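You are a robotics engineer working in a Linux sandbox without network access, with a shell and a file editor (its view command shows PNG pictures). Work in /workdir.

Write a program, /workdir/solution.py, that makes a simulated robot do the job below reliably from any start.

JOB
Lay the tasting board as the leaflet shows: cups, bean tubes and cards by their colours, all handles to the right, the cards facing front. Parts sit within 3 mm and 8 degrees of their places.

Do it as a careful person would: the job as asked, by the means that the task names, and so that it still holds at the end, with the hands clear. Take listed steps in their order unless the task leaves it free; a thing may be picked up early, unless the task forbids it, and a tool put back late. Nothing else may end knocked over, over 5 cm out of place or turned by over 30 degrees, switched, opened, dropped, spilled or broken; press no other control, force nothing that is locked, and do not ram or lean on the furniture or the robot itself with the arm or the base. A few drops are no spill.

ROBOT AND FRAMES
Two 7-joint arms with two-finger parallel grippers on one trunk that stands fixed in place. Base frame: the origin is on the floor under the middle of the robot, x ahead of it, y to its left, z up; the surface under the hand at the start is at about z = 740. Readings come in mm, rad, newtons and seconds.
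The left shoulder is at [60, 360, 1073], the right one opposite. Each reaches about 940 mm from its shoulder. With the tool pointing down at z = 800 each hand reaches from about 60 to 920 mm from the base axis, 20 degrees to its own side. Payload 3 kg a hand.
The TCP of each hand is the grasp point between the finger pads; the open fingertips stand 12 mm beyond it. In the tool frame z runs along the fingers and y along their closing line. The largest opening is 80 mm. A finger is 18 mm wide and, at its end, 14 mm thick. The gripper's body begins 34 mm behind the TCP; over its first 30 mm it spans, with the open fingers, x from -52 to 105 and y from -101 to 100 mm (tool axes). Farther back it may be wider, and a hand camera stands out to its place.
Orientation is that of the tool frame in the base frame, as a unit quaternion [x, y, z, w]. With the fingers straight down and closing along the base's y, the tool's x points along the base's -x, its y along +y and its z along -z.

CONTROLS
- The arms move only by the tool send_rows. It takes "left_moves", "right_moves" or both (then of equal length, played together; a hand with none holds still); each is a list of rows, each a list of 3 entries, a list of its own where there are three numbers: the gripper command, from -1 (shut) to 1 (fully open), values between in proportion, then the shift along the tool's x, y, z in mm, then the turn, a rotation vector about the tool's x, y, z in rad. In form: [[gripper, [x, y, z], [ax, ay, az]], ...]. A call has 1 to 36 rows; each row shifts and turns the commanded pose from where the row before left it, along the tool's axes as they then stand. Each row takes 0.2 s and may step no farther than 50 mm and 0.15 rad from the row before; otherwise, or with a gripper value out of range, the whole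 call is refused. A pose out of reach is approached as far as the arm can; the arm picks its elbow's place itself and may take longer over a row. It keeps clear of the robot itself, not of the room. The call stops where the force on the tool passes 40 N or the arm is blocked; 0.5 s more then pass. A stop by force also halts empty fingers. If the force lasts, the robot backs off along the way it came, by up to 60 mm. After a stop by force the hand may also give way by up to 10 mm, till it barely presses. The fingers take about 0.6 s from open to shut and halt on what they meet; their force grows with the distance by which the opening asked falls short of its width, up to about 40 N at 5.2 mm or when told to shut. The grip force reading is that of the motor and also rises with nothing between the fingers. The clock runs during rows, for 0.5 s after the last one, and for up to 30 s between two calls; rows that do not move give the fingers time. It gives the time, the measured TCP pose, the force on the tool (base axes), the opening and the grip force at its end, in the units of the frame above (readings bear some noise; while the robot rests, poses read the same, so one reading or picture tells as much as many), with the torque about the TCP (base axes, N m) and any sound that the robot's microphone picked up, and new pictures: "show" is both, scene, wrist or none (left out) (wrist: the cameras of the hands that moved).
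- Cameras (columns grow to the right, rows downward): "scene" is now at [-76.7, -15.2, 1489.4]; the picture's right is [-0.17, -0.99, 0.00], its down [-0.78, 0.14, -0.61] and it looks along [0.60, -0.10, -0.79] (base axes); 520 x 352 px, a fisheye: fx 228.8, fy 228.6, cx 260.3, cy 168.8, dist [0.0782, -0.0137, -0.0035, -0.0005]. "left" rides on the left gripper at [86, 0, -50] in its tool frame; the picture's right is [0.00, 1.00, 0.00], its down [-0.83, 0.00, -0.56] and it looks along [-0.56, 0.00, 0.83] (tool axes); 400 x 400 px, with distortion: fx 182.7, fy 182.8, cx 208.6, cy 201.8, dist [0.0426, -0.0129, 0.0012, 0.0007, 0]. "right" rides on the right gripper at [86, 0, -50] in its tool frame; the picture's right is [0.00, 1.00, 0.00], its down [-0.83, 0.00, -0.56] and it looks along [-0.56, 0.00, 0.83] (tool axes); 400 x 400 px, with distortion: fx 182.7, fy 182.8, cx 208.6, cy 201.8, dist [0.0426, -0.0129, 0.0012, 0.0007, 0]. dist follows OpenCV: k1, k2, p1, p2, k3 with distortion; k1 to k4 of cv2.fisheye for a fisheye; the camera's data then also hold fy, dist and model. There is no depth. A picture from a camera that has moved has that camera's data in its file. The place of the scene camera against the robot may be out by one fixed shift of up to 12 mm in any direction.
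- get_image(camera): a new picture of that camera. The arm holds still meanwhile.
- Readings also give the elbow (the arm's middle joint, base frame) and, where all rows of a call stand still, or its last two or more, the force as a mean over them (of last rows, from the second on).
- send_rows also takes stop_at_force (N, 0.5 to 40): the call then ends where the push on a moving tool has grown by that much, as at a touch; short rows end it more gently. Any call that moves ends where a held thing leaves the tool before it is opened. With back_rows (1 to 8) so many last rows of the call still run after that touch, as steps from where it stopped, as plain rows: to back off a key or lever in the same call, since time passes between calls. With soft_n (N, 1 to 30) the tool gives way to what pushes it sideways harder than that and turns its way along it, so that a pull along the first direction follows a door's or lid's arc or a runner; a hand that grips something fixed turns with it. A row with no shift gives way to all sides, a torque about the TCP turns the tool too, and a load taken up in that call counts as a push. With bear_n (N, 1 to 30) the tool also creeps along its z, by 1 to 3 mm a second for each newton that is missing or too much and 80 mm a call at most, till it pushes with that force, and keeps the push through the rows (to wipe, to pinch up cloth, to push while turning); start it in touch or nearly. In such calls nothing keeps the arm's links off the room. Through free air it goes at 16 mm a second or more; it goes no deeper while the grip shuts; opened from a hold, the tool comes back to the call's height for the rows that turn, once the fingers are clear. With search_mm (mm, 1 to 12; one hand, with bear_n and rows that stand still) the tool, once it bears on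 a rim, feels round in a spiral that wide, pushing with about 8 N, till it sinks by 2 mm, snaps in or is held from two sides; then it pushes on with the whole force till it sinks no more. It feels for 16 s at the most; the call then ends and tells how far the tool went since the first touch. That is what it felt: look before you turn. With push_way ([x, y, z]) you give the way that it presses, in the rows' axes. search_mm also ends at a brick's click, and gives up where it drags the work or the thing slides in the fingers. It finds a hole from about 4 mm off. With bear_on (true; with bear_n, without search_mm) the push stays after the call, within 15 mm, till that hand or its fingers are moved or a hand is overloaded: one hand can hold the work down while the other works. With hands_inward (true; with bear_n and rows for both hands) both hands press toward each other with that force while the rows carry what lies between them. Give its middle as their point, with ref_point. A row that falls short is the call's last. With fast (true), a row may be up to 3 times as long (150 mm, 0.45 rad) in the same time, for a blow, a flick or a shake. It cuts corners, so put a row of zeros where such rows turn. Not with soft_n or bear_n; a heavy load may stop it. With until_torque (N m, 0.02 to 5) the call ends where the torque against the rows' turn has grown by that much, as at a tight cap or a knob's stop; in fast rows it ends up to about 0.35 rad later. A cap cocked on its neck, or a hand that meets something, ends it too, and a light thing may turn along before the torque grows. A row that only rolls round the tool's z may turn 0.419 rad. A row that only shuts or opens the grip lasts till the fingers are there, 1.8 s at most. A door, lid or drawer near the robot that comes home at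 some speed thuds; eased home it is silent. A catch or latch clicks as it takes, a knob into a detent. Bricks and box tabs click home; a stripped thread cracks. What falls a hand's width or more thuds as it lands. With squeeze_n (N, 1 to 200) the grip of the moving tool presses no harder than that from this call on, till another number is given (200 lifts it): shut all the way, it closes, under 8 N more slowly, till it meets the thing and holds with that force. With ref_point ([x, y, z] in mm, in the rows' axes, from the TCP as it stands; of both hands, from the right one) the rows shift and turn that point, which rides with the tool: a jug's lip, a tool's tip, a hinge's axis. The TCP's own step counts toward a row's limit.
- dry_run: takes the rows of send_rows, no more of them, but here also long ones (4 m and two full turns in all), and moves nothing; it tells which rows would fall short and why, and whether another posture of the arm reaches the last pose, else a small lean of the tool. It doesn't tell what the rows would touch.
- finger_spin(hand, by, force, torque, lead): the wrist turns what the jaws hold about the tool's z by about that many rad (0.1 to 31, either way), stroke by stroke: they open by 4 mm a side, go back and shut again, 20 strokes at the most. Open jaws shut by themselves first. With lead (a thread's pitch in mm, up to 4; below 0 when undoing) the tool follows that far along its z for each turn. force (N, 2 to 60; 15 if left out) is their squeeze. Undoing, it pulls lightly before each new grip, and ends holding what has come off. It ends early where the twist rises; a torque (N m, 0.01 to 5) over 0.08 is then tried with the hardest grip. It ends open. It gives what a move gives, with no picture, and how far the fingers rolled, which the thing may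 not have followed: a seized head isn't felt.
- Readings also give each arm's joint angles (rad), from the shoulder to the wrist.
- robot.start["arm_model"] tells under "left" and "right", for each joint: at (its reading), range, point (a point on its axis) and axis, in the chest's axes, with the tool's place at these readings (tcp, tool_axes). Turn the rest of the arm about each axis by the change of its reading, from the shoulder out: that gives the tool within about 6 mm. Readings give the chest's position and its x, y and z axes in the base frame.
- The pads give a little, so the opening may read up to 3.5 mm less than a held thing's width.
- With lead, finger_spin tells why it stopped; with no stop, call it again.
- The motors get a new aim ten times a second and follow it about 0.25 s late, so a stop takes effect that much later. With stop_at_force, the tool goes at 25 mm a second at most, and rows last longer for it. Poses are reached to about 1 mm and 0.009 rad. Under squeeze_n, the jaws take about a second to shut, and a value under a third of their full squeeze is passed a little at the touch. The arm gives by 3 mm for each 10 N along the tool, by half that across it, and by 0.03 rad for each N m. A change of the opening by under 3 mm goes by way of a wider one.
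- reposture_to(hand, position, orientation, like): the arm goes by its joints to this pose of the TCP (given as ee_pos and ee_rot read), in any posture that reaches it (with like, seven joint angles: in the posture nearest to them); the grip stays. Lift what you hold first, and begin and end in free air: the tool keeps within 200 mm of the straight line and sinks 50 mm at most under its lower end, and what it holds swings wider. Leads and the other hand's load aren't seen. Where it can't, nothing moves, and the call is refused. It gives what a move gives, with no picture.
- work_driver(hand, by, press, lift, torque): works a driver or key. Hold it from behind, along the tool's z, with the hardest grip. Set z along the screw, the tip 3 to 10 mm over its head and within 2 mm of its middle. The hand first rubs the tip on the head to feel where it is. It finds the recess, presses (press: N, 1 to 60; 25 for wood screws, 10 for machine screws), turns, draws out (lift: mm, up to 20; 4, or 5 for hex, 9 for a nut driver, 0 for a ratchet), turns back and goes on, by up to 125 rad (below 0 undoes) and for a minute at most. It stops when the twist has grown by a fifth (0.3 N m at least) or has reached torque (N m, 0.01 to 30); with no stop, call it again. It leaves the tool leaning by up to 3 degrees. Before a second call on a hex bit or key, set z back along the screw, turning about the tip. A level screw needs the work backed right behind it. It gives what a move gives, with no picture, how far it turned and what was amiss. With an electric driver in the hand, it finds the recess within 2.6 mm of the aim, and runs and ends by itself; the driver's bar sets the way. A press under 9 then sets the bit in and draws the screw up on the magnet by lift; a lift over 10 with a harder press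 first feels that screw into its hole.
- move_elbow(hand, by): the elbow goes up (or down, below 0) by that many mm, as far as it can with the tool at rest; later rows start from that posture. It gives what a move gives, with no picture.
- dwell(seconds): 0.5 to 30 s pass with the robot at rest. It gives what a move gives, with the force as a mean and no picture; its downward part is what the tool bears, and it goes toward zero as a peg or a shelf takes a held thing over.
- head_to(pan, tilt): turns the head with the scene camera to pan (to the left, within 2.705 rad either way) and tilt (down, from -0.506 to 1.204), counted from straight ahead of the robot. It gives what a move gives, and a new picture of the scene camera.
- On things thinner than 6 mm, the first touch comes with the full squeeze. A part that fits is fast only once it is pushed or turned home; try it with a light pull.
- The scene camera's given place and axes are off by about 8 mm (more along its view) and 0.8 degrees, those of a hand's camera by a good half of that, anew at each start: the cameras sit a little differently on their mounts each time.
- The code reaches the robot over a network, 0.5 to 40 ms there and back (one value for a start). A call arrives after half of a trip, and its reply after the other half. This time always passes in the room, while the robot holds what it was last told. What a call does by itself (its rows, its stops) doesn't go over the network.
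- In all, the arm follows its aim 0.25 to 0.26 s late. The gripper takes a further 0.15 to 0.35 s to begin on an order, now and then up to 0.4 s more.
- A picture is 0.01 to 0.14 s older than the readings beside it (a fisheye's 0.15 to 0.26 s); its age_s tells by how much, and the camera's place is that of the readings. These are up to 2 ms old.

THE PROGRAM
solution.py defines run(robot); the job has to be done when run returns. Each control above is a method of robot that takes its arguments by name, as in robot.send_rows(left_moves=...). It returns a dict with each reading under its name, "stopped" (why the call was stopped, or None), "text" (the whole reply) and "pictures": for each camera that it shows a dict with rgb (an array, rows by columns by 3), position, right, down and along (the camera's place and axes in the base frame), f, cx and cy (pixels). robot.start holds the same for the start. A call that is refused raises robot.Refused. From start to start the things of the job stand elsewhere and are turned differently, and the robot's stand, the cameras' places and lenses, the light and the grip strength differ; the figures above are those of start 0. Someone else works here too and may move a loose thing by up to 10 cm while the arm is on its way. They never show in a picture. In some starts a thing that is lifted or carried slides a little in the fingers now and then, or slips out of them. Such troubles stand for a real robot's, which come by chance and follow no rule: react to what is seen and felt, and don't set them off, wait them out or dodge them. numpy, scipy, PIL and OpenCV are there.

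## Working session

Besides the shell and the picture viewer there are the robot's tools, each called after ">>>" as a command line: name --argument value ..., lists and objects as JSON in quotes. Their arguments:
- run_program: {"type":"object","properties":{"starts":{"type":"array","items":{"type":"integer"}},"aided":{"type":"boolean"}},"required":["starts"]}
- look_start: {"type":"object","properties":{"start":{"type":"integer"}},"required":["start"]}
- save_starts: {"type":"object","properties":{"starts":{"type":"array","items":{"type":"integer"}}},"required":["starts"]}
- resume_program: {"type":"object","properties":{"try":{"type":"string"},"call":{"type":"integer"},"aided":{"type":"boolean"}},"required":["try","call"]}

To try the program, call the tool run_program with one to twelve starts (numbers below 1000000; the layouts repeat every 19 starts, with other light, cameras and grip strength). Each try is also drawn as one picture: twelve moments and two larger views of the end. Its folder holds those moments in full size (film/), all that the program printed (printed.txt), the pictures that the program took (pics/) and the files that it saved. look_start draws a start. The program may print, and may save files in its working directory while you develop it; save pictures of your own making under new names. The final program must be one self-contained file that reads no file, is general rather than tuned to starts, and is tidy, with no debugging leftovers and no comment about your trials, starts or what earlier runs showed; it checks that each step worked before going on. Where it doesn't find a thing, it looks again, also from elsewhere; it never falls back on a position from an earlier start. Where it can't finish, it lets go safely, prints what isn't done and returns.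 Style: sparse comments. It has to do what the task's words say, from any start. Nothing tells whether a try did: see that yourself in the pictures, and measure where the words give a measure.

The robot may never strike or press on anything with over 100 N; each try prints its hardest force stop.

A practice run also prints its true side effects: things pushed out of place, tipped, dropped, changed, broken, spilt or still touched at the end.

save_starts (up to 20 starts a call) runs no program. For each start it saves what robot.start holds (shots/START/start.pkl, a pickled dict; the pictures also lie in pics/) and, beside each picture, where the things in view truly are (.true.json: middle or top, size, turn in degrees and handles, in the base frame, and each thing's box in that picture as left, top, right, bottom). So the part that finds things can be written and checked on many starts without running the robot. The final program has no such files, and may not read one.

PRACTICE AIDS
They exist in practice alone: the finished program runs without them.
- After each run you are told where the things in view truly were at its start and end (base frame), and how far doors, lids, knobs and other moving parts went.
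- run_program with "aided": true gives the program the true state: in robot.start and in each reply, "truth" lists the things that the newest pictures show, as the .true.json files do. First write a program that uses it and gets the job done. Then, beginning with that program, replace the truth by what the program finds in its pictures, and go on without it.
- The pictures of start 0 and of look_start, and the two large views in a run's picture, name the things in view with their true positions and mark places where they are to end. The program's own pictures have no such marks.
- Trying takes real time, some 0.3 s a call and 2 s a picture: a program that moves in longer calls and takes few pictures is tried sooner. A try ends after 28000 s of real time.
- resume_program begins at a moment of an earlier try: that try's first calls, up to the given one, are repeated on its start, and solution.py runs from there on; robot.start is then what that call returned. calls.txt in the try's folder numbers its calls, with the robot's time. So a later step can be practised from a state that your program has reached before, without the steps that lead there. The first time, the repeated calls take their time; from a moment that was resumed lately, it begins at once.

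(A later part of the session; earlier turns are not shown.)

```bash
cd /workdir; cat src/e_find* src/f_scene*
```

```text
# ---------------------------------------------------------------- edge models of the parts

# An edge shows against the background only, also on a near face, from any side, or where the cup does not hide it.
# A patch tests the paint of a face.
OUTLINE, CREASE, CLEAR, HANDLE, PATCH = range(5)


def mesh_edges(rings, modes, painted, step):
    """Rows of middle, vector, left and right face normal, mode, left and right paint for a stack of rings."""
    rings = np.asarray(rings, float)
    around, up = np.roll(rings, -1, 1) - rings, np.diff(rings, axis=0)
    normals = unit(np.cross(around[:-1] + around[1:], up))
    rows = []

    def add(start, vector, stride, *rest):
        count = max(round(norm(vector) / stride), 1)
        rows.extend(np.hstack([start + vector * (k + 0.5) / count, vector / count, *rest]) for k in range(count))

    for i, j in np.ndindex(normals.shape[:2]):
        if normals[i, j - 1] @ normals[i, j] < 0.9999:
            add(rings[i, j], up[i, j], 1.5 * step, normals[i, j - 1], normals[i, j], OUTLINE, painted[i], painted[i])
        if i:
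            add(rings[i, j], around[i, j], step, normals[i, j], normals[i - 1, j], modes[i], painted[i], painted[i - 1])
    return np.array(rows)


def lathe(profile, step, squash=1.0, x=0.0):
    """The profile lists radius, height, the ring's mode and whether the band above it is painted."""
    profile = [(1, profile[0][1], OUTLINE, 0)] + profile + [(1, profile[-1][1], OUTLINE, 0)]
    count = int(np.clip(2 * np.pi * max(p[0] for p in profile) / step, 8, 36))
    rings = [ring(r / np.cos(np.pi / count) ** 0.7, z, count) * [1, squash, 1] + [x, 0, 0] for r, z, _, _ in profile]
    return mesh_edges(rings, [p[2] for p in profile], [p[3] for p in profile], step)


def rod(path, mode, paint, step):
    """The path lists x, z, half the width and half the thickness."""
    path = np.array(path, float)
    ways = unit(np.gradient(path[:, :2], axis=0))
    c, s, _ = ring(1, 0, 6 if step > 8 else 10).T
    rings = [np.c_[x + dz * t * c, w * s, z - dx * t * c] for (x, z, w, t), (dx, dz) in zip(path, ways)]
    edges = mesh_edges(rings, [OUTLINE] * len(path), [paint] * len(path), step)
    edges[:, 12] = mode
    return edges


def patches(points, vector, normal, painted):
    return np.array([[*p, *vector, *normal, *normal, PATCH, painted, 0] for p in points])


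def frame(half, low, high, y):
    return [(-half, y, low), (-half, y, high), (half, y, high), (half, y, low)]


def edge_model(kind, step):
    if kind == "card":
        rings = [frame(1, 30, 32, -1), frame(26, 23.4, 56.5, -1), frame(29.8, 0, 62, -1), frame(29.8, 0, 62, 1), frame(1, 30, 32, 1)]
        label = grid([-18, 0, 18], [0], [30, 40, 52])
        pieces = [mesh_edges(rings, [OUTLINE, CREASE, OUTLINE, OUTLINE], [0, 1, 1, 1], step),
                  patches(label, (0, 0, 12), (0, -1, -0.35), 0), patches(label, (0, 0, 12), (0, 1, -0.35), 1)]
    elif kind == "tube":
        pieces = [lathe([(11.4, 0, OUTLINE, 0), (10.85, 46, CREASE, 1), (10.85, 74.85, CREASE, 0), (9.4, 85.85, CREASE, 0)], step)]
    elif kind == "glass":
        pieces = [lathe([(19.6, 0, CLEAR, 0), (23.7, 72.3, CLEAR, 0), (21.3, 72.3, CLEAR, 0)], step)]
    elif kind == "dish":
        pieces = [lathe([(21.5, 0, OUTLINE, 0), (23, 20, OUTLINE, 0), (25, 41.2, OUTLINE, 0), (23.5, 43.2, OUTLINE, 0),
                         (21.6, 41.7, CREASE, 0)], step)]
    elif kind == "cup":
        a = np.radians(spaced(-115, 115, 6 * step))
        pieces = [lathe([(15.7, 0, OUTLINE, 1), (18.5, 7, OUTLINE, 1), (22.7, 20, OUTLINE, 1), (25.2, 34, OUTLINE, 1),
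                         (28.2, 51.5, OUTLINE, 1), (26.7, 53, OUTLINE, 1), (24.5, 52.2, CREASE, 0)], step),
                  rod(np.c_[32 + 8.8 * np.cos(a), 36 + 9.6 * np.sin(a), np.full((len(a), 2), (3.15, 3.6))], HANDLE, 1, step)]
    elif kind == "spoon":
        pieces = [lathe([(6.5, 1.6, OUTLINE, 0), (13.5, 6.05, CREASE, 0)], step, 0.675, -32.9),
                  rod([(-19.7, 3.5, 2.3, 1), (37.3, 2.7, 4.3, 1), (45.9, 2.7, 2.85, 1), (46.9, 2.7, 0.3, 0.3)], OUTLINE, 0, step),
                  patches(grid([-33, 0, 15, 28, 40], [0], [3]), (0, 6, 0), (0, 0, 1), 1)]
    else:
        # A spoon's back looks narrower, for its sides mirror the ground.
        pieces = [lathe([(5.5, -0.4, OUTLINE, 0), (11.2, 4.8, OUTLINE, 0)], step, 0.53, -34),
                  rod([(-19.7, 1.1, 1.7, 1), (37.3, 1.7, 4, 1), (45.6, 1.7, 2.85, 1), (46.6, 1.7, 0.3, 0.3)], OUTLINE, 0, step),
                  patches(grid([-33, 0, 15, 28, 40], [0], [1]), (0, 6, 0), (0, 0, -1), 1)]
    return np.concatenate(pieces).astype(np.float32)


FINE = {kind: edge_model(kind, 4) for kind in ORDER + ("spoon's back",)}
COARSE = {kind: edge_model(kind, 7 if "spoon" in kind else 12) for kind in FINE}
TYPICAL_SCORE = {"card": 0.6, "tube": 0.52, "glass": 0.38, "dish": 0.26, "cup": 0.64, "spoon": 0.25}
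CLEAR_MATCH, FAIR_MATCH, FAINT_MATCH = 0.8, 0.58, 0.38    # as shares of the typical score

# The leaflet leans back from its lower edge; its outline and its dark picture of the laid board mark it.
LEAFLET_LEAN = turn(x=-30)
LEAFLET_EDGES = np.concatenate([
    mesh_edges(apply(LEAFLET_LEAN @ shift(x), np.array([frame(1, low + 20, low + 22, 0), frame(half, low, high, 0),
                                                       frame(half + 1, low - 1, high + 1, 0)])), [OUTLINE, CREASE], [0, 0], 12)
    for x, half, low, high in ((0, 210, 0, 297), (134.5, 60.5, 13, 76), (0, 67.5, 93, 181))]).astype(np.float32)
LEAFLET_SURFACE = apply(LEAFLET_LEAN, grid(spaced(-212, 212, 12), [0], spaced(0, 300, 12)))


# ---------------------------------------------------------------- finding parts in pictures

def edges_of(kind, pose, models=FINE):
    return models["spoon's back" if is_face_down(kind, pose) else kind]


def behind_cup(points, eyes):
    rays = points + unit(eyes[:, None] - points) * np.array([6, 14, 22, 32])[:, None, None, None]
    return ((rays[..., 2] < HEIGHT["cup"]) & (np.hypot(rays[..., 0], rays[..., 1]) < radius("cup", rays[..., 2]))).any(0)


def evidence(view, edges, colour, poses, level):
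    """For each pose, the support that the view gives to its edges, and their length in pixels."""
    M = (inv(view.camera) @ poses).astype(np.float32)
    eye = -np.einsum("nij,ni->nj", M[:, :3, :3], M[:, :3, 3])
    left, right = (eye @ n.T > (n * edges[:, :3]).sum(1) for n in (edges[:, 6:9], edges[:, 9:12]))
    mode = edges[:, 12]
    shown = (left ^ right) | (left & ((mode == CREASE) | (mode == PATCH))) | (mode == CLEAR)
    shown[:, mode == HANDLE] &= ~behind_cup(edges[mode == HANDLE, :3], eye)
    i, j = np.nonzero(shown)
    M, rows = M[i, :3], edges[j]
    points = np.einsum("nij,nj->in", M[:, :, :3], rows[:, :3]) + M[:, :, 3].T
    uv = view.lens(*points)
    along = 8 * (view.lens(*(points + np.einsum("nij,nj->in", M[:, :, :3], rows[:, 3:6]) / 8)) - uv)
    length = np.hypot(*along.T) + 1e-6
    c, s = along.T / length
    doubled = c * c - s * s, 2 * c * s
    ridge = sample(view.ridges[level], uv)
    support, penalty = -ridge[:, 0] * doubled[0] - ridge[:, 1] * doubled[1], 0
    length *= view.sees(uv)
    is_patch = rows[:, 12] == PATCH
    if colour:
        aside = np.c_[s, -c] * (1.2 + 0.5 * level)
        one, other = (sample(view.paint[colour], at) for at in (uv + aside, uv - aside))
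        if colour in COLUMNS:
            support = 0.6 * (support + (rows[:, 13] * left[i, j] - rows[:, 14] * right[i, j]) * (one - other))
        penalty = np.bincount(i, 0.5 * is_patch * length * np.abs((one + other) / 2 - rows[:, 13]), len(poses))

    def balanced(weights):
        """A sum in which the prevailing direction counts less, so that straight lines alone match badly."""
        total, u, v = (np.bincount(i, weights * ~is_patch * k, len(poses)) for k in (1, *doubled))
        return total - 0.75 * np.hypot(u, v)

    return balanced(support * length) - penalty, balanced(length)


def score(edges, colour, poses, views, level=0):
    def mean_support(some):
        support, length = np.sum([evidence(view, some, colour, poses, level) for view in views], 0)
        return support / (length + 40)

    if colour != "pale":
        return mean_support(edges)
    # A spoon's bowl and handle both have to be there.
    halves = mean_support(edges[edges[:, 0] < -19]), mean_support(edges[edges[:, 0] >= -19])
    return 0.75 * np.minimum(*halves) + 0.25 * np.maximum(*halves)


def refine(edges, colour, pose, views, pivot, spread, levels=(2, 2, 1, 1, 1, 0, 0, 0, 0), **options):
    """The best pose nearby, and its score; the spread gives the shifts and turns to try along the pivot's axes."""
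    def nudged(x):
        return pivot @ shift(*x.T[:3]) @ turn(*x.T[3:]) @ inv(pivot) @ pose

    pose = nudged(maximise(lambda x, level: score(edges, colour, nudged(x), views, level), spread, levels, **options))
    return pose, score(edges, colour, pose[None], views)[0]


def fit(part, pose, views, spread, pivot=None, hidden=-9.0, **options):
    """Refines a pose of the part, by default about its middle and along level axes; also returns the match."""
    if pivot is None:
        pivot = shift(*(pose @ middle(part.kind))[:3, 3]) @ turn(z=heading(pose))
    edges = edges_of(part.kind, pose)
    pose, value = refine(edges[edges[:, 2] > hidden], part.paint, pose, views, pivot, spread, **options)
    return pose, value / TYPICAL_SCORE[part.kind]


def fit_load(part, held, view, downs):
    """The pose in the tool frame of a held part, which may have slid along one of the ways and swung between the pads."""
    pads = view.tool @ shift(z=3)
    pose, match = fit(part, view.tool @ held, [view], (0.7, 0.5, 0.5, 0, 1, 0), pads, levels=(1, 1, 0, 0), prior=0.02)
    slides = np.unique(np.outer(spaced(0, 3 if part.kind == "spoon" else 24, 1.5), downs).reshape(-1, 3).round(), axis=0)
    tries = pads @ (shift(*slides.T)[:, None] @ turn(y=spaced(-24, 24, 2))).reshape(-1, 4, 4) @ shift(z=-3) @ held
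    best = tries[score(edges_of(part.kind, pose), part.paint, tries, [view], 2).argmax()]
    slid, better = fit(part, best, [view], (0.8, 0.5, 1, 0, 1.5, 0), pads, levels=(2, 1, 1, 0, 0), prior=0.015)
    if better > max(match + 0.15, FAINT_MATCH):
        return inv(view.tool) @ slid
    return inv(view.tool) @ pose if match > CLEAR_MATCH else held


def best_views(views, centre, count, size=35):
    """The nearest views that show most of a ball round the centre."""
    ball = centre + size * np.r_[ring(1, 0, 8), np.eye(3)[2:], np.zeros((1, 3))]
    shares = [view.sees(view.project(ball)).mean() for view in views]
    merits = [share ** 2 / norm(view.camera[:3, 3] - centre) for view, share in zip(views, shares)]
    return [views[i] for i in np.argsort(merits)[::-1][:count] if shares[i] >= 0.5 and merits[i] > 1 / 1100]


def sweep(edges, colour, attitudes, spots, views, keep):
    """The most promising poses, well apart, among all attitudes at all spots."""
    found, values = [], []
    tiles = np.unique(spots[:, :2] // 64, axis=0, return_inverse=True)[1].ravel()
    for tile in range(tiles.max(initial=-1) + 1):
        here = spots[tiles == tile]
        near = best_views(views, here.mean(0) + (0, 0, 20), 5, 50)
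        if len(near) < 2:
            continue
        poses = (shift(*here.T)[:, None] @ attitudes).reshape(-1, 4, 4)
        for some, share in ((near[:2], 12), (near, 8)):
            value = score(edges, colour, poses, some, 2)
            order = np.argsort(-value)[:len(poses) // share + 12]
            poses, value = poses[order], value[order]
        found += list(poses)
        values += list(value)
    kept = []
    for T in (found[i] for i in np.argsort(values)[::-1]):
        if len(kept) == keep:
            break
        if all(gap(T, other) > 14 or (T[:3, :3] * other[:3, :3]).sum() < 2.5 for other in kept):
            kept.append(T)
    return kept


def find_leaflet(views, behind):
    """The leaflet's pose, looked for round the given one, and its score."""
    tries = behind @ shift(*grid(spaced(-200, 200, 5), spaced(-70, 130, 4)).T)
    tries = (tries[:, None] @ turn(z=spaced(-15, 15, 3))).reshape(-1, 4, 4)
    near = best_views(views, behind[:3, 3] + (30, 0, 50), 6, 120)
    value = np.concatenate([score(LEAFLET_EDGES[::4], None, some, near[:3], 2) for some in np.array_split(tries, 10)])
    return max((refine(LEAFLET_EDGES, None, T, near, T, (4, 4, 2, 0, 0, 1.5)) for T in tries[np.argsort(-value)[:6]]),
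               key=lambda result: result[1])


# ---------------------------------------------------------------- what is known of the table

def attitudes(kind, has_fallen):
    if kind == "spoon":
        return turn(z=np.arange(0, 360, 3)) @ (FALLEN[kind][0] if has_fallen else np.eye(4)) @ shift(32.5)
    step = 12 if has_fallen else {"card": 15, "cup": 60}.get(kind, 360)
    return np.concatenate([turn(z=np.arange(0, 360, step)) @ T for T in (FALLEN[kind] if has_fallen else [np.eye(4)])])


def spin_spread(kind, pose, degrees):
    return 0 if kind in SPINS_FREELY and lean(pose) < 5 else degrees


def look_alikes(kind, pose):
    """Poses that are easily mistaken for this one."""
    if kind == "spoon":
        aside, yaw = grid(spaced(-3, 3, 1), spaced(-15, 15, 1)).T
        return pose @ shift(-32, aside) @ turn(z=yaw) @ shift(32)
    pivot = shift(*(pose @ (shift(z=60) if kind == "tube" else middle(kind)))[:3, 3])
    turns = turn(z=np.array([0, 180]))
    if kind == "tube" and lean(pose) > 30:
        rise, pitch = grid(spaced(-4, 8, 2), spaced(-24, 24, 2)).T
        turns = (turns[:, None] @ shift(z=rise) @ turn(*np.outer(np.cross(pose[:3, 2], (0, 0, 1)), pitch))).reshape(-1, 4, 4)
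    return pivot @ turns @ inv(pivot) @ pose


def telltale(kind, pose, views):
    """A factor on the match, for what a true part shows and its look-alikes lack."""
    if kind == "spoon":
        # The gleam of a bowl seems to float on its hollow side.
        if is_face_down(kind, pose):
            low, high = (max(agreement(views, apply(pose, BOWL + (0, 0, z))) for z in levels) for levels in ((4, 6, 8), (0, -2, -4)))
            if high > low:
                return 0.3
        # One spoon's bowl and the next one's handle look like a spoon, but for the neck.
        edges = edges_of(kind, pose)
        neck = edges[np.abs(edges[:, 0] + 4) < 15.5]
        return np.clip(0.2 + 2 * score(neck, None, pose[None], views)[0] / TYPICAL_SCORE[kind], 0, 1)
    if kind == "dish":
        facing = [view for view in views if unit(view.camera[:3, 3] - pose[:3, 3]) @ pose[:3, 2] > 0.5]
        return 0.25 + overlay(facing, lambda view: view.paint["brown"], apply(pose, ring(9, 36, 8)))[0].mean() if facing else 0.6
    return 1.0


class Scene:
    def __init__(self):
        self.board = None
        self.parts = [Part(kind, colour) for kind in COLOURED for colour in COLUMNS]
        self.parts += [Part("dish")] + [Part(kind) for kind in ("glass", "spoon") for _ in COLUMNS]
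        self.fixtures = np.zeros((0, 3))                    # points on the leaflet and the cloth
        self.holders = []                                   # points on the empty holders of the tray
        self.missed = []                                    # sightings where the fingers closed on nothing
        self.ends = np.array([-np.inf, np.inf])             # of the table, along y; a wall may stand there
        self.inside = np.zeros(FLOOR_PLAN.shape[:2])        # distance from the table's edge
        self.bare = np.zeros(FLOOR_PLAN.shape[:2], bool)
        self.open = np.zeros(FLOOR_PLAN.shape[:2], bool)    # where a part can be

    @property
    def table(self):
        return TABLE_ABOUT if self.board is None else self.board[2, 3] - BOARD_THICK

    def over_board(self, points, margin=0.0):
        local = (points - self.board[:3, 3]) @ self.board[:3, :3]
        return (np.abs(local[..., :2]) < BOARD_HALF + margin).all(-1)

    def seat(self, kind, column):
        x, y, z = SEATS[kind]
        return self.board @ shift(COLUMNS[column] + x, y, z)

    def known(self, without=None):
        return [part for part in self.parts if part.pose is not None and part is not without]

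    def obstacles(self, without=None):
        return np.concatenate([self.fixtures] + self.holders + [part.points() for part in self.known(without)])

    def vacate(self, kind, pose):
        rest = REST_THICK if kind == "spoon" else MAT_THICK
        if kind in HOLDERS and lean(pose) < 15 and not self.over_board(pose[:3, 3]) and abs(pose[2, 3] - self.table - rest) < 3:
            self.holders.append(apply(pose, HOLDERS[kind]))

    def is_phantom(self, kind, pose):
        return sum(other.kind == kind and gap(other.pose, pose) < 12 for other in self.missed) > 2

    def doubt(self, part):
        self.missed.append(Part(part.kind, pose=part.pose))

    def move_board(self, pose):
        for part in self.known():
            if self.over_board(part.centre()):
                part.pose = pose @ inv(self.board) @ part.pose
        self.board = pose

    def map_table(self, views, leaflet):
        plane = FLOOR_PLAN + (0, 0, self.table)
        self.bare = ndimage.binary_opening(overlay(views, View.brightest, plane)[0] > 0.6, disc(2))
        top = np.zeros(self.bare.shape, np.uint8)
        wide = ndimage.binary_opening(self.bare, disc(7)) | self.over_board(plane, 60)
        cv2.fillConvexPoly(top, cv2.convexHull(cv2.findNonZero(wide.astype(np.uint8))), 1)
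        self.inside = CELL * ndimage.distance_transform_edt(top)
        self.ends = plane[cells(self.board[:3, 3])[0], top[cells(self.board[:3, 3])[0]] > 0, 1][[0, -1]]

        # The cloth is the room that looks green from every side, above a wide green patch.
        def green(view):
            return cv2.dilate(view.paint["green"], disc(2))

        cloth = ndimage.binary_opening(overlay(views, green, plane)[0] > 0.7, disc(12))
        room = (plane[::2, ::2][cloth[::2, ::2]][:, None] + np.outer(spaced(8, 112, 13), [0, 0, 1])).reshape(-1, 3)
        self.fixtures = np.r_[room[overlay(views, green, room)[0] > 0.85], apply(leaflet, LEAFLET_SURFACE)]
        x, y, _ = np.moveaxis(apply(inv(leaflet), plane), -1, 0)
        self.open = (self.inside > 10) & ~ndimage.binary_erosion(cloth, disc(4)) & ~((np.abs(x) < 205) & (y > 0))

    def hidden(self, kind, pose):
        """How much of the part's foot may be out of sight in a holder or a seat."""
        if kind == "spoon" or lean(pose) > 30:
            return -9.0
        if self.over_board(pose[:3, 3]):
            return max(self.board[2, 3] - pose[2, 3] - 3, -9.0)
        return 14.0 if kind in ("card", "tube") else -9.0

    def supports(self, kind, pose):
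        """The heights of the surfaces on which the part may rest there."""
        off_seat = min(norm((pose - self.seat(kind, column))[:2, 3]) for column in COLUMNS)
        if off_seat < 6 if kind == "spoon" else off_seat < 4 and lean(pose) < 30:
            return self.board[2, 3] + np.array([SEATS[kind][2]])
        if self.over_board((pose @ middle(kind))[:3, 3]):
            return self.board[2, 3] + np.array([0, SEATS[kind][2]])
        return self.table + np.array([0, MAT_THICK, REST_THICK][:2 + (kind == "spoon")])

    def rests(self, kind, pose):
        """The poses near this one in which the part rests on a surface, each with how far it had to be raised."""
        for side in (pose, pose @ TURNED_OVER)[:1 + (kind == "spoon")]:
            flat = levelled(kind, side)
            rises = self.supports(kind, flat) - lowest(kind, flat)
            yield from ((shift(z=rise) @ flat, abs(rise)) for rise in rises if abs(rise) < max(10, np.abs(rises).min() + 1))

    def measure(self, part, pose, views):
        """The pose near a rough one that several views agree on, and its match."""
        kind, hidden = part.kind, self.hidden(part.kind, pose)
        views = best_views(views, (pose @ middle(kind))[:3, 3], 6)
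        if len(views) < 3:
            return pose, 0.0
        spin = spin_spread(kind, levelled(kind, pose), 6)
        pose, match = fit(part, pose, views, (3, 3, 2, 0, 0, spin), hidden=hidden, levels=(2, 1, 1, 1, 0), count=100)
        if match < 0.6 * FAINT_MATCH:
            return pose, match
        variants = look_alikes(kind, pose)
        pose = variants[score(edges_of(kind, pose), part.paint, variants, views, 0 if kind == "spoon" else 1).argmax()]
        if kind == "cup":
            variants = pose @ turn(z=np.arange(0, 360, 4))
            pose = variants[score(FINE[kind][FINE[kind][:, 12] == HANDLE], part.paint, variants, views, 1).argmax()]

        def rated(start, spread, pivot=None, **options):
            found, value = fit(part, start, views, spread, pivot, hidden, **options)
            return value * telltale(kind, found, views), found

        stands = kind == "spoon" or lean(levelled(kind, pose)) < 30
        play = 3 * (kind == "card" and stands)
        match, rest = max((rated(T, (1.2 + rise / 3,) * 2 + (0, play, 0, spin / 2), levels=(2, 1, 1, 0, 0, 0), count=100)
                           for T, rise in self.rests(kind, pose)), key=lambda result: result[0])
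        if is_face_down(kind, rest) != is_face_down(kind, pose):
            pose = pose @ TURNED_OVER
        spread = (3, 3, 3, 0 if kind == "spoon" else 8, 8, 0 if kind in SPINS_FREELY else 4)
        better, propped = rated(pose, spread, pose @ middle(kind), levels=(2, 2, 1, 1, 1, 0, 0, 0))
        if better > match + (0.25 if stands else 0.1) and lowest(kind, propped) > self.supports(kind, propped).min() - 2:
            return propped, better
        return rest, match

    def spots(self, part, views, region, turned):
        """Points on the ground where the pictures hint at such a part."""
        region = region & self.open
        for other in self.known():
            if other.kind in PROFILE:
                region = region & (norm(FLOOR_PLAN[..., :2] - other.centre()[:2]) > radius(other.kind, 30) + 4)
        flat, on_board = FLOOR_PLAN + (0, 0, self.table), self.over_board(FLOOR_PLAN)
        covered = region & ~on_board & ndimage.binary_dilation(~self.bare, disc(3))
        rests = (MAT_THICK, REST_THICK) if part.kind == "spoon" else (MAT_THICK,)
        stands = lean(turned[0]) < 30
        spots = [flat[region & ~on_board], flat[region & on_board & (part.kind != "card" or not stands)] + (0, 0, BOARD_THICK)]
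        spots = np.concatenate(spots + [flat[covered] + (0, 0, rest) for rest in rests])
        if part.kind == "spoon":
            hint, count = overlay(views, View.glints, spots + (0, 0, 4))
            return (spots[np.argsort(-hint * (count > 1))[:320], None] + grid([-1, 1], [-1, 1], [0])).reshape(-1, 3)
        if part.colour or (part.kind == "dish" and stands):
            hint, count = overlay(views, lambda view: view.near_paint(part.colour or "brown"),
                                  spots + (turned[0] @ middle(part.kind))[:3, 3] * (0, 0, 1))
        else:
            hint, count = overlay(views, lambda view: np.ones_like(view.free), spots)
        seats = np.array([self.seat(kind, column)[:3, 3] for kind in ORDER[:5] for column in COLUMNS])
        return np.r_[spots[(hint > 0.5) & (count > 2)], seats[region[cells(seats)] & stands]]

    def search(self, part, views, region, wanted):
        """Poses where such a part seems to be, with their matches, best first."""
        found = []
        for has_fallen in (False, True)[:1 + len(FALLEN[part.kind])]:
            turned = attitudes(part.kind, has_fallen)
            edges = edges_of(part.kind, turned[0], COARSE)
            edges = edges[edges[:, 2] > (14 if part.kind in ("card", "tube") and not has_fallen else -9)]
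            rough = sweep(edges, part.paint, turned, self.spots(part, views, region, turned), views, 4 + 4 * wanted)
            results, found = found + [self.measure(part, pose, views) for pose in rough], []
            for pose, match in sorted(results, key=lambda result: -result[1]):
                rivals = self.known() + [Part(part.kind, pose=other) for other, _ in found]
                if match > FAINT_MATCH and not self.is_phantom(part.kind, pose) and not any(collide(Part(part.kind, pose=pose), other) for other in rivals):
                    found.append((pose, match))
            if sum(match > CLEAR_MATCH for _, match in found) >= wanted:
                break
        return found


def depth_inside(part, points):
    x, y, z = apply(inv(part.pose), points).T
    if part.kind in PROFILE:
        return np.minimum(radius(part.kind, z) - np.hypot(x, y), np.minimum(z, HEIGHT[part.kind] - z)).max()
    return 8 - cKDTree(part.points()).query(points)[0].min() if part.kind == "spoon" else 0.0


def collide(a, b):
    """Whether two parts would fill the same room."""
    if norm(a.centre() - b.centre()) > 100:
        return False
    return norm(a.centre() - b.centre()) < 15 or max(depth_inside(a, b.points()), depth_inside(b, a.points())) > 5
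```

```bash
cd /workdir; cat src/g_plan*
```

```text
# ---------------------------------------------------------------- grasps and routes

SLIDE = 24.0    # how far a load may sink in the fingers without touching anything

# To be turned face up, a spoon is stood on its tip and its top is drawn back and down; both in its final frame.
ON_TIP = shift(-56) @ turn(y=-93) @ shift(46.4, 0, -6)
SWIVEL = np.array([(74 * np.sin(a) + 27 * a, 0, 74 * np.cos(a) - 74) for a in np.radians(spaced(0, 42, 3.5))])


@dataclass
class Grasp:
    tool: np.ndarray        # in the part's frame
    contact: np.ndarray     # the point of the part between the pads
    beyond: float           # how far the fingertips reach past it
    width: float
    cost: float


def grasps(kind):
    found = []

    def add(contact, yaw, pitch, beyond, width, cost, side=np.eye(4)):
        tool = side @ tool_pose(contact, yaw, pitch) @ shift(z=beyond - 12)
        contact = apply(side, np.array([contact]))[0]
        fingers = clearance(tool, CUP_HANDLE, width + 6)[1] if kind == "cup" else np.inf
        room = min(clearance(tool, SURFACE[kind], width)[0] - 2, fingers)
        if room > 1:
            found.append(Grasp(tool, contact, beyond, width, cost + max(5 / room - 1, 0)))

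    if kind == "card":
        for yaw, side in itertools.product((90, 270), (-1, 1)):
            for pitch in (0, 15, 30, 35, 40, 45, 50, 55, 60)[side > 0:]:
                add((0, 0, 56), yaw, side * pitch, 9, 60.0, 0.0)
            for z in (25, 33):
                add((0, 0, z), yaw, side * 90, 1, 60.0, 1.0)
        for yaw, pitch in itertools.product((0, 180), (-30, -15, 0, 15, 30)):
            add((0, 0, 52), yaw, pitch, 9, 2.0, 3.0)
    elif kind == "spoon":
        for yaw, side in itertools.product((0, 180), (np.eye(4), TURNED_OVER)):
            for x in (-8, 4, 16, 26, 32, 37):
                add((x, 0, 2.2), yaw, 0, 3.3, 7.0, (x / 50) ** 2 + yaw / 600, side)
            add((-32.5, 0, 4.5), yaw, 0, 2.5 if side[2, 2] > 0 else 5.6, 18.0, 2.5, side)
        add((21, 0, 6.3), 180, 25, 3.3, 7.0, 1.0, TURNED_OVER)
    else:
        below = {"tube": (22, 13, 40, 62), "glass": (16, 10, 30), "dish": (13, 8), "cup": (11, 6, 22, 32)}[kind]
        for (rank, under), pitch, side, beyond, yaw in itertools.product(
                enumerate(below), (0, 15, 30, 40, 50, 60, 75, 88), (-1, 1), (9, 4), range(0, 360, 15)):
            if pitch or side > 0:
                z = HEIGHT[kind] - under
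                add((0, 0, z), yaw, side * pitch, beyond, 2 * radius(kind, z), 0.3 * rank + 0.8 * (beyond < 9))
    return found


def awkwardness(tools):
    """A cost for fingers that do not point down or do not close on the level."""
    tilt, slope = 180 - lean(tools), np.degrees(np.arcsin(np.abs(tools[..., 2, 1]).clip(0, 1)))
    return np.where((tilt > 63) | (slope > 17), np.inf, (tilt / 45) ** 2 + (slope / 12) ** 2)


def spun(kind, poses):
    return (poses[:, None] @ turn(z=np.arange(0, 360, 15 if kind in SPINS_FREELY else 360))).reshape(-1, 4, 4)


@dataclass
class Plan:
    arm: Arm
    grasp: Grasp
    goal: np.ndarray        # the part's pose when it is let go
    rest: np.ndarray        # and when it has settled
    take_opening: float
    put_opening: float
    cost: float


class Planner:
    def __init__(self, scene, arms):
        self.scene, self.arms = scene, arms
        self.grasps = {kind: grasps(kind) for kind in ORDER}
        self.shunned = {arm: [] for arm in arms}    # tool poses that did not work
        self.blocked = []                           # and those where the fingers met something

    def headroom(self, points):
        scene = self.scene
        ground = np.where(scene.over_board(points, 1.5), BOARD_THICK, MAT_THICK * ~scene.bare[cells(points)])
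        return points[:, 2] - scene.table - ground

    def crowding(self, part, pose, grasp, others):
        """A cost for the lack of room round a hand that comes straight down, and the gap for each finger."""
        tool = pose @ grasp.tool
        body, fingers = np.min([clearance(shift(z=up) @ tool, others, grasp.width) for up in (0, 25)], 0)
        skin = apply(tool, HAND_SKIN)
        body = min(body, self.headroom(skin).min(), ((skin[:, 1:2] - self.scene.ends) * (1, -1)).min() - 25)
        tips = apply(tool, finger_skin(grasp.width + 8))
        low = tips[:, 2] - lowest(part.kind, pose)
        low = np.where(self.scene.over_board(tips, 1.5) | self.scene.over_board(pose[:3, 3], 40), self.headroom(tips), low).min()
        is_flat = part.kind == "spoon" or grasp.contact[2] < 40 and part.kind == "card"
        if body < 2 or fingers < 3.5 or low < (-1.5 if is_flat else 0.8):
            return np.inf, 0
        return max(14 / body - 1, 0) + max(10 / fingers - 1, 0) + (0 if is_flat else max(3 / low - 1, 0)), np.clip(fingers - 2.5, 2.5, 8)

    def effort(self, arm, tools):
        cost = awkwardness(tools) + np.maximum(arm.strain(tools), arm.strain(shift(z=70) @ tools))
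        for bad in self.shunned[arm]:
            cost += 6 * ((gap(tools, bad) < 9) & ((tools[..., :3, :3] * bad[:3, :3]).sum((-1, -2)) > 2.85))
        for bad in self.blocked:
            cost += 6 * ((gap(tools @ shift(z=8), bad @ shift(z=8)) < 12) & (np.abs(tools[..., :3, 1] @ bad[:3, 1]) > 0.9))
        return cost + np.maximum(-arm.side * tools[..., 1, 3], 0) / 300

    def direct(self, part, goals, tolls):
        """The cheapest way for one arm to carry the part to one of the goals, each with its toll, or None."""
        options = [g for g in self.grasps[part.kind] if np.isfinite(awkwardness(part.pose @ g.tool))]
        if not options or not len(goals):
            return None
        tools = np.array([g.tool for g in options])
        take, put = part.pose @ tools, goals[:, None] @ tools
        costs = np.array([self.effort(arm, take) + self.effort(arm, put) + np.abs(arm.twist(take) - arm.twist(put)) / 400
                          + np.abs(heading(take @ DOWN)) / 900 for arm in self.arms])
        costs += np.array([g.cost for g in options]) + (tolls + gap(goals, part.pose) / 300)[:, None]
        others = self.scene.obstacles(without=part)
        rooms, best = {}, None

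        def room(pose, grasp):
            key = (pose @ grasp.tool).round(2).tobytes()
            if key not in rooms:
                rooms[key] = self.crowding(part, pose, grasp, others[norm(others - pose[:3, 3]) < 330])
            return rooms[key]

        for a, j, i in zip(*np.unravel_index(np.argsort(costs, None)[:np.isfinite(costs).sum()], costs.shape)):
            grasp, bound = options[i], np.inf if best is None else best.cost
            if costs[a, j, i] > bound - 0.1:
                break
            first, wide = room(part.pose, grasp)
            if costs[a, j, i] + first < bound:
                second, narrow = room(goals[j], grasp)
                if costs[a, j, i] + first + second < bound:
                    best = Plan(self.arms[a], grasp, goals[j], goals[j], min(grasp.width + 2 * wide, FULL_OPENING),
                                grasp.width + 2 * min(narrow, 4), costs[a, j, i] + first + second)
        return best

    def free_spots(self, part):
        """Points on the bare table, well apart and near the part, where it can be put down."""
        scene = self.scene
        room = CELL * ndimage.distance_transform_edt(scene.bare & ~scene.over_board(FLOOR_PLAN))
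        spots = FLOOR_PLAN[(room > 44) & (scene.inside > 52) & scene.open] + (0, 0, scene.table)
        spots = spots[cKDTree(scene.obstacles(without=part)[:, :2]).query(spots[:, :2])[0] > 55]
        chosen = []
        while len(spots) and len(chosen) < 10:
            chosen.append(spots[(norm(spots - part.centre()) + norm(spots - scene.board[:3, 3])).argmin()])
            spots = spots[norm(spots - chosen[-1]) > 70]
        return shift(*np.reshape(chosen, (-1, 3)).T)

    def halts(self, part, seat):
        """Poses where the part can wait for a better grasp, upright and then lying, and how it is let go to get there."""
        kind, others, release = part.kind, self.scene.obstacles(without=part), np.eye(4)
        if kind == "card":
            upright = (seat @ turn(z=180))[None]
            sides = [self.scene.board @ turn(z=90 * k) @ shift(along, BOARD_HALF[1 - k % 2] - 8)
                     for k in range(4) for along in spaced(-1, 1, 0.25 + 0.25 * (k % 2)) * (BOARD_HALF[k % 2] - 40)]
            face_up = part.pose[2, 1] < 0
            lying = np.array(sides) @ (FALLEN[kind][0] if face_up else turn(z=180) @ FALLEN[kind][1])
            lying = lying[cKDTree(others).query(apply(lying, SURFACE[kind]))[0].min(1) > 8]
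        else:
            upright = (self.free_spots(part)[:, None] @ turn(z=np.arange(0, 360, 30))).reshape(-1, 4, 4)
            lying = upright @ shift(*-part.centre()[:2], -part.points()[:, 2].min()) @ part.pose
        if is_face_down(kind, part.pose):
            release = ON_TIP
            ends = upright @ shift(*SWIVEL[-1]) @ ON_TIP @ self.grasps[kind][-1].tool
            upright = upright[[min(*clearance(T, others, 20), self.headroom(apply(T, HAND_SKIN)).min()) > 8 for T in ends]]
        return [(upright, release)] + [(lying, np.eye(4))] * bool(lean(part.pose) > 45)

    def onward(self, kind, halts, goals):
        """For each halt, the least effort of going on from there to a goal."""
        tools = np.array([g.tool for g in self.grasps[kind]])
        least = np.full(len(halts), np.inf)
        for arm in self.arms:
            put = self.effort(arm, goals[:, None] @ tools).min(0)
            usable = np.isfinite(put)
            least = np.minimum(least, (self.effort(arm, halts[:, None] @ tools[usable]) + put[usable]).min(1, initial=np.inf))
        return least

    def plan(self, part, seat, with_halts):
        """The next carry that takes the part to its seat or to a halt on the way, or None."""
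        goals, tolls = spun(part.kind, seat[None]), 0.0
        if part.kind == "spoon":
            roll, drop = grid((0, -2, 3, 6), (0, 2, 4)).T
            goals, tolls = shift(z=2.5 + 0.3 * np.abs(roll) + drop) @ seat @ turn(x=roll), drop / 1.6
        best = self.direct(part, goals, tolls)
        if best is not None:
            best.rest = seat if part.kind == "spoon" else best.goal
        if not with_halts or best is not None and best.cost < 9:
            return best
        start = part.pose
        for halts, release in self.halts(part, seat):
            ahead = self.onward(part.kind, halts, goals)
            for _ in range(8):
                first = self.direct(part, halts @ release, ahead)
                if first is None:
                    break
                part.pose = first.rest = first.goal @ inv(release)
                second = self.direct(part, goals, tolls)
                part.pose = start
                if second is not None:
                    return first if best is None or first.cost + second.cost < best.cost else best
                ahead[(gap(halts, first.rest) < 50) & ((halts[:, :3, :3] * first.rest[:3, :3]).sum((1, 2)) > 2.4)] = np.inf
            if best is not None:
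                break
            goals, tolls = np.r_[goals, halts @ release], 0.0
        return best

    def route(self, arm, goal):
        """Rows that take the hand over everything to the goal, or to a safe height above it.

        A load is kept low and away from the table's edge, in case it slips.
        """
        scene, loaded = self.scene, arm.load is not None
        low = loaded and len(scene.known()) == len(scene.parts)
        heights = np.full(FLOOR_PLAN.shape[:2], scene.table + (BOARD_THICK if low else 100), np.float32)
        points = scene.obstacles(without=arm.load)
        np.maximum.at(heights, cells(points), points[:, 2])
        heights = cv2.dilate(heights, disc(3 if loaded else 5)) + (SLIDE if loaded else 12)
        body = np.r_[HAND_SKIN, finger_skin(arm.width() if loaded else FULL_OPENING)]
        if loaded:
            body = np.r_[body, apply(arm.held, SURFACE[arm.load.kind])]

        start, end = arm.unwound(arm.aim, goal)
        s = np.linspace(0, 1, int(max(norm((end - start)[:2]) / 10, norm((end - start)[3:]) / 5, 12)))
        line = start + np.outer(s, end - start)
        body = apply(wound(line), body)
        bends = np.sin(np.pi * np.outer(s, (1, 2, 3)))

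        def bent(x):
            aside = bends @ x.reshape(-1, 3, 2)
            lift = (heights[cells(body[..., :2] + aside[:, :, None])] - body[..., 2]).max(-1).clip(0)
            z = line[:, 2] + ndimage.maximum_filter1d(lift, 3, mode="nearest")
            z = np.minimum(np.maximum.accumulate(z, 1), np.maximum.accumulate(z[:, ::-1], 1)[:, ::-1])
            return np.dstack([line[:, :2] + aside, z, np.broadcast_to(line[:, 3:], z.shape + (3,))])

        def value(x, _):
            paths = bent(x)
            toll = 1 + np.minimum(arm.strain(wound(paths)), 30) + (paths[..., 2] - line[:, 2]) / (12 if loaded else 80)
            if loaded:
                toll += np.maximum(1 - scene.inside[cells(paths)] / 110, 0) * 8
            return -(toll[:, 1:] * (norm(np.diff(paths[..., :2], axis=1)) + 2)).sum(1) / 300

        size = min(norm((end - start)[:2]) / 4 + 15, 70)
        path = bent(maximise(value, size * np.repeat((1, 0.6, 0.4), 2), range(5 if loaded else 2), 80))[0]
        step = 20 if loaded else 44
        rise = paced(np.array([start, path[0]]), step) if path[0, 2] > start[2] + 0.5 else []
        return rise + paced(path, step)
```

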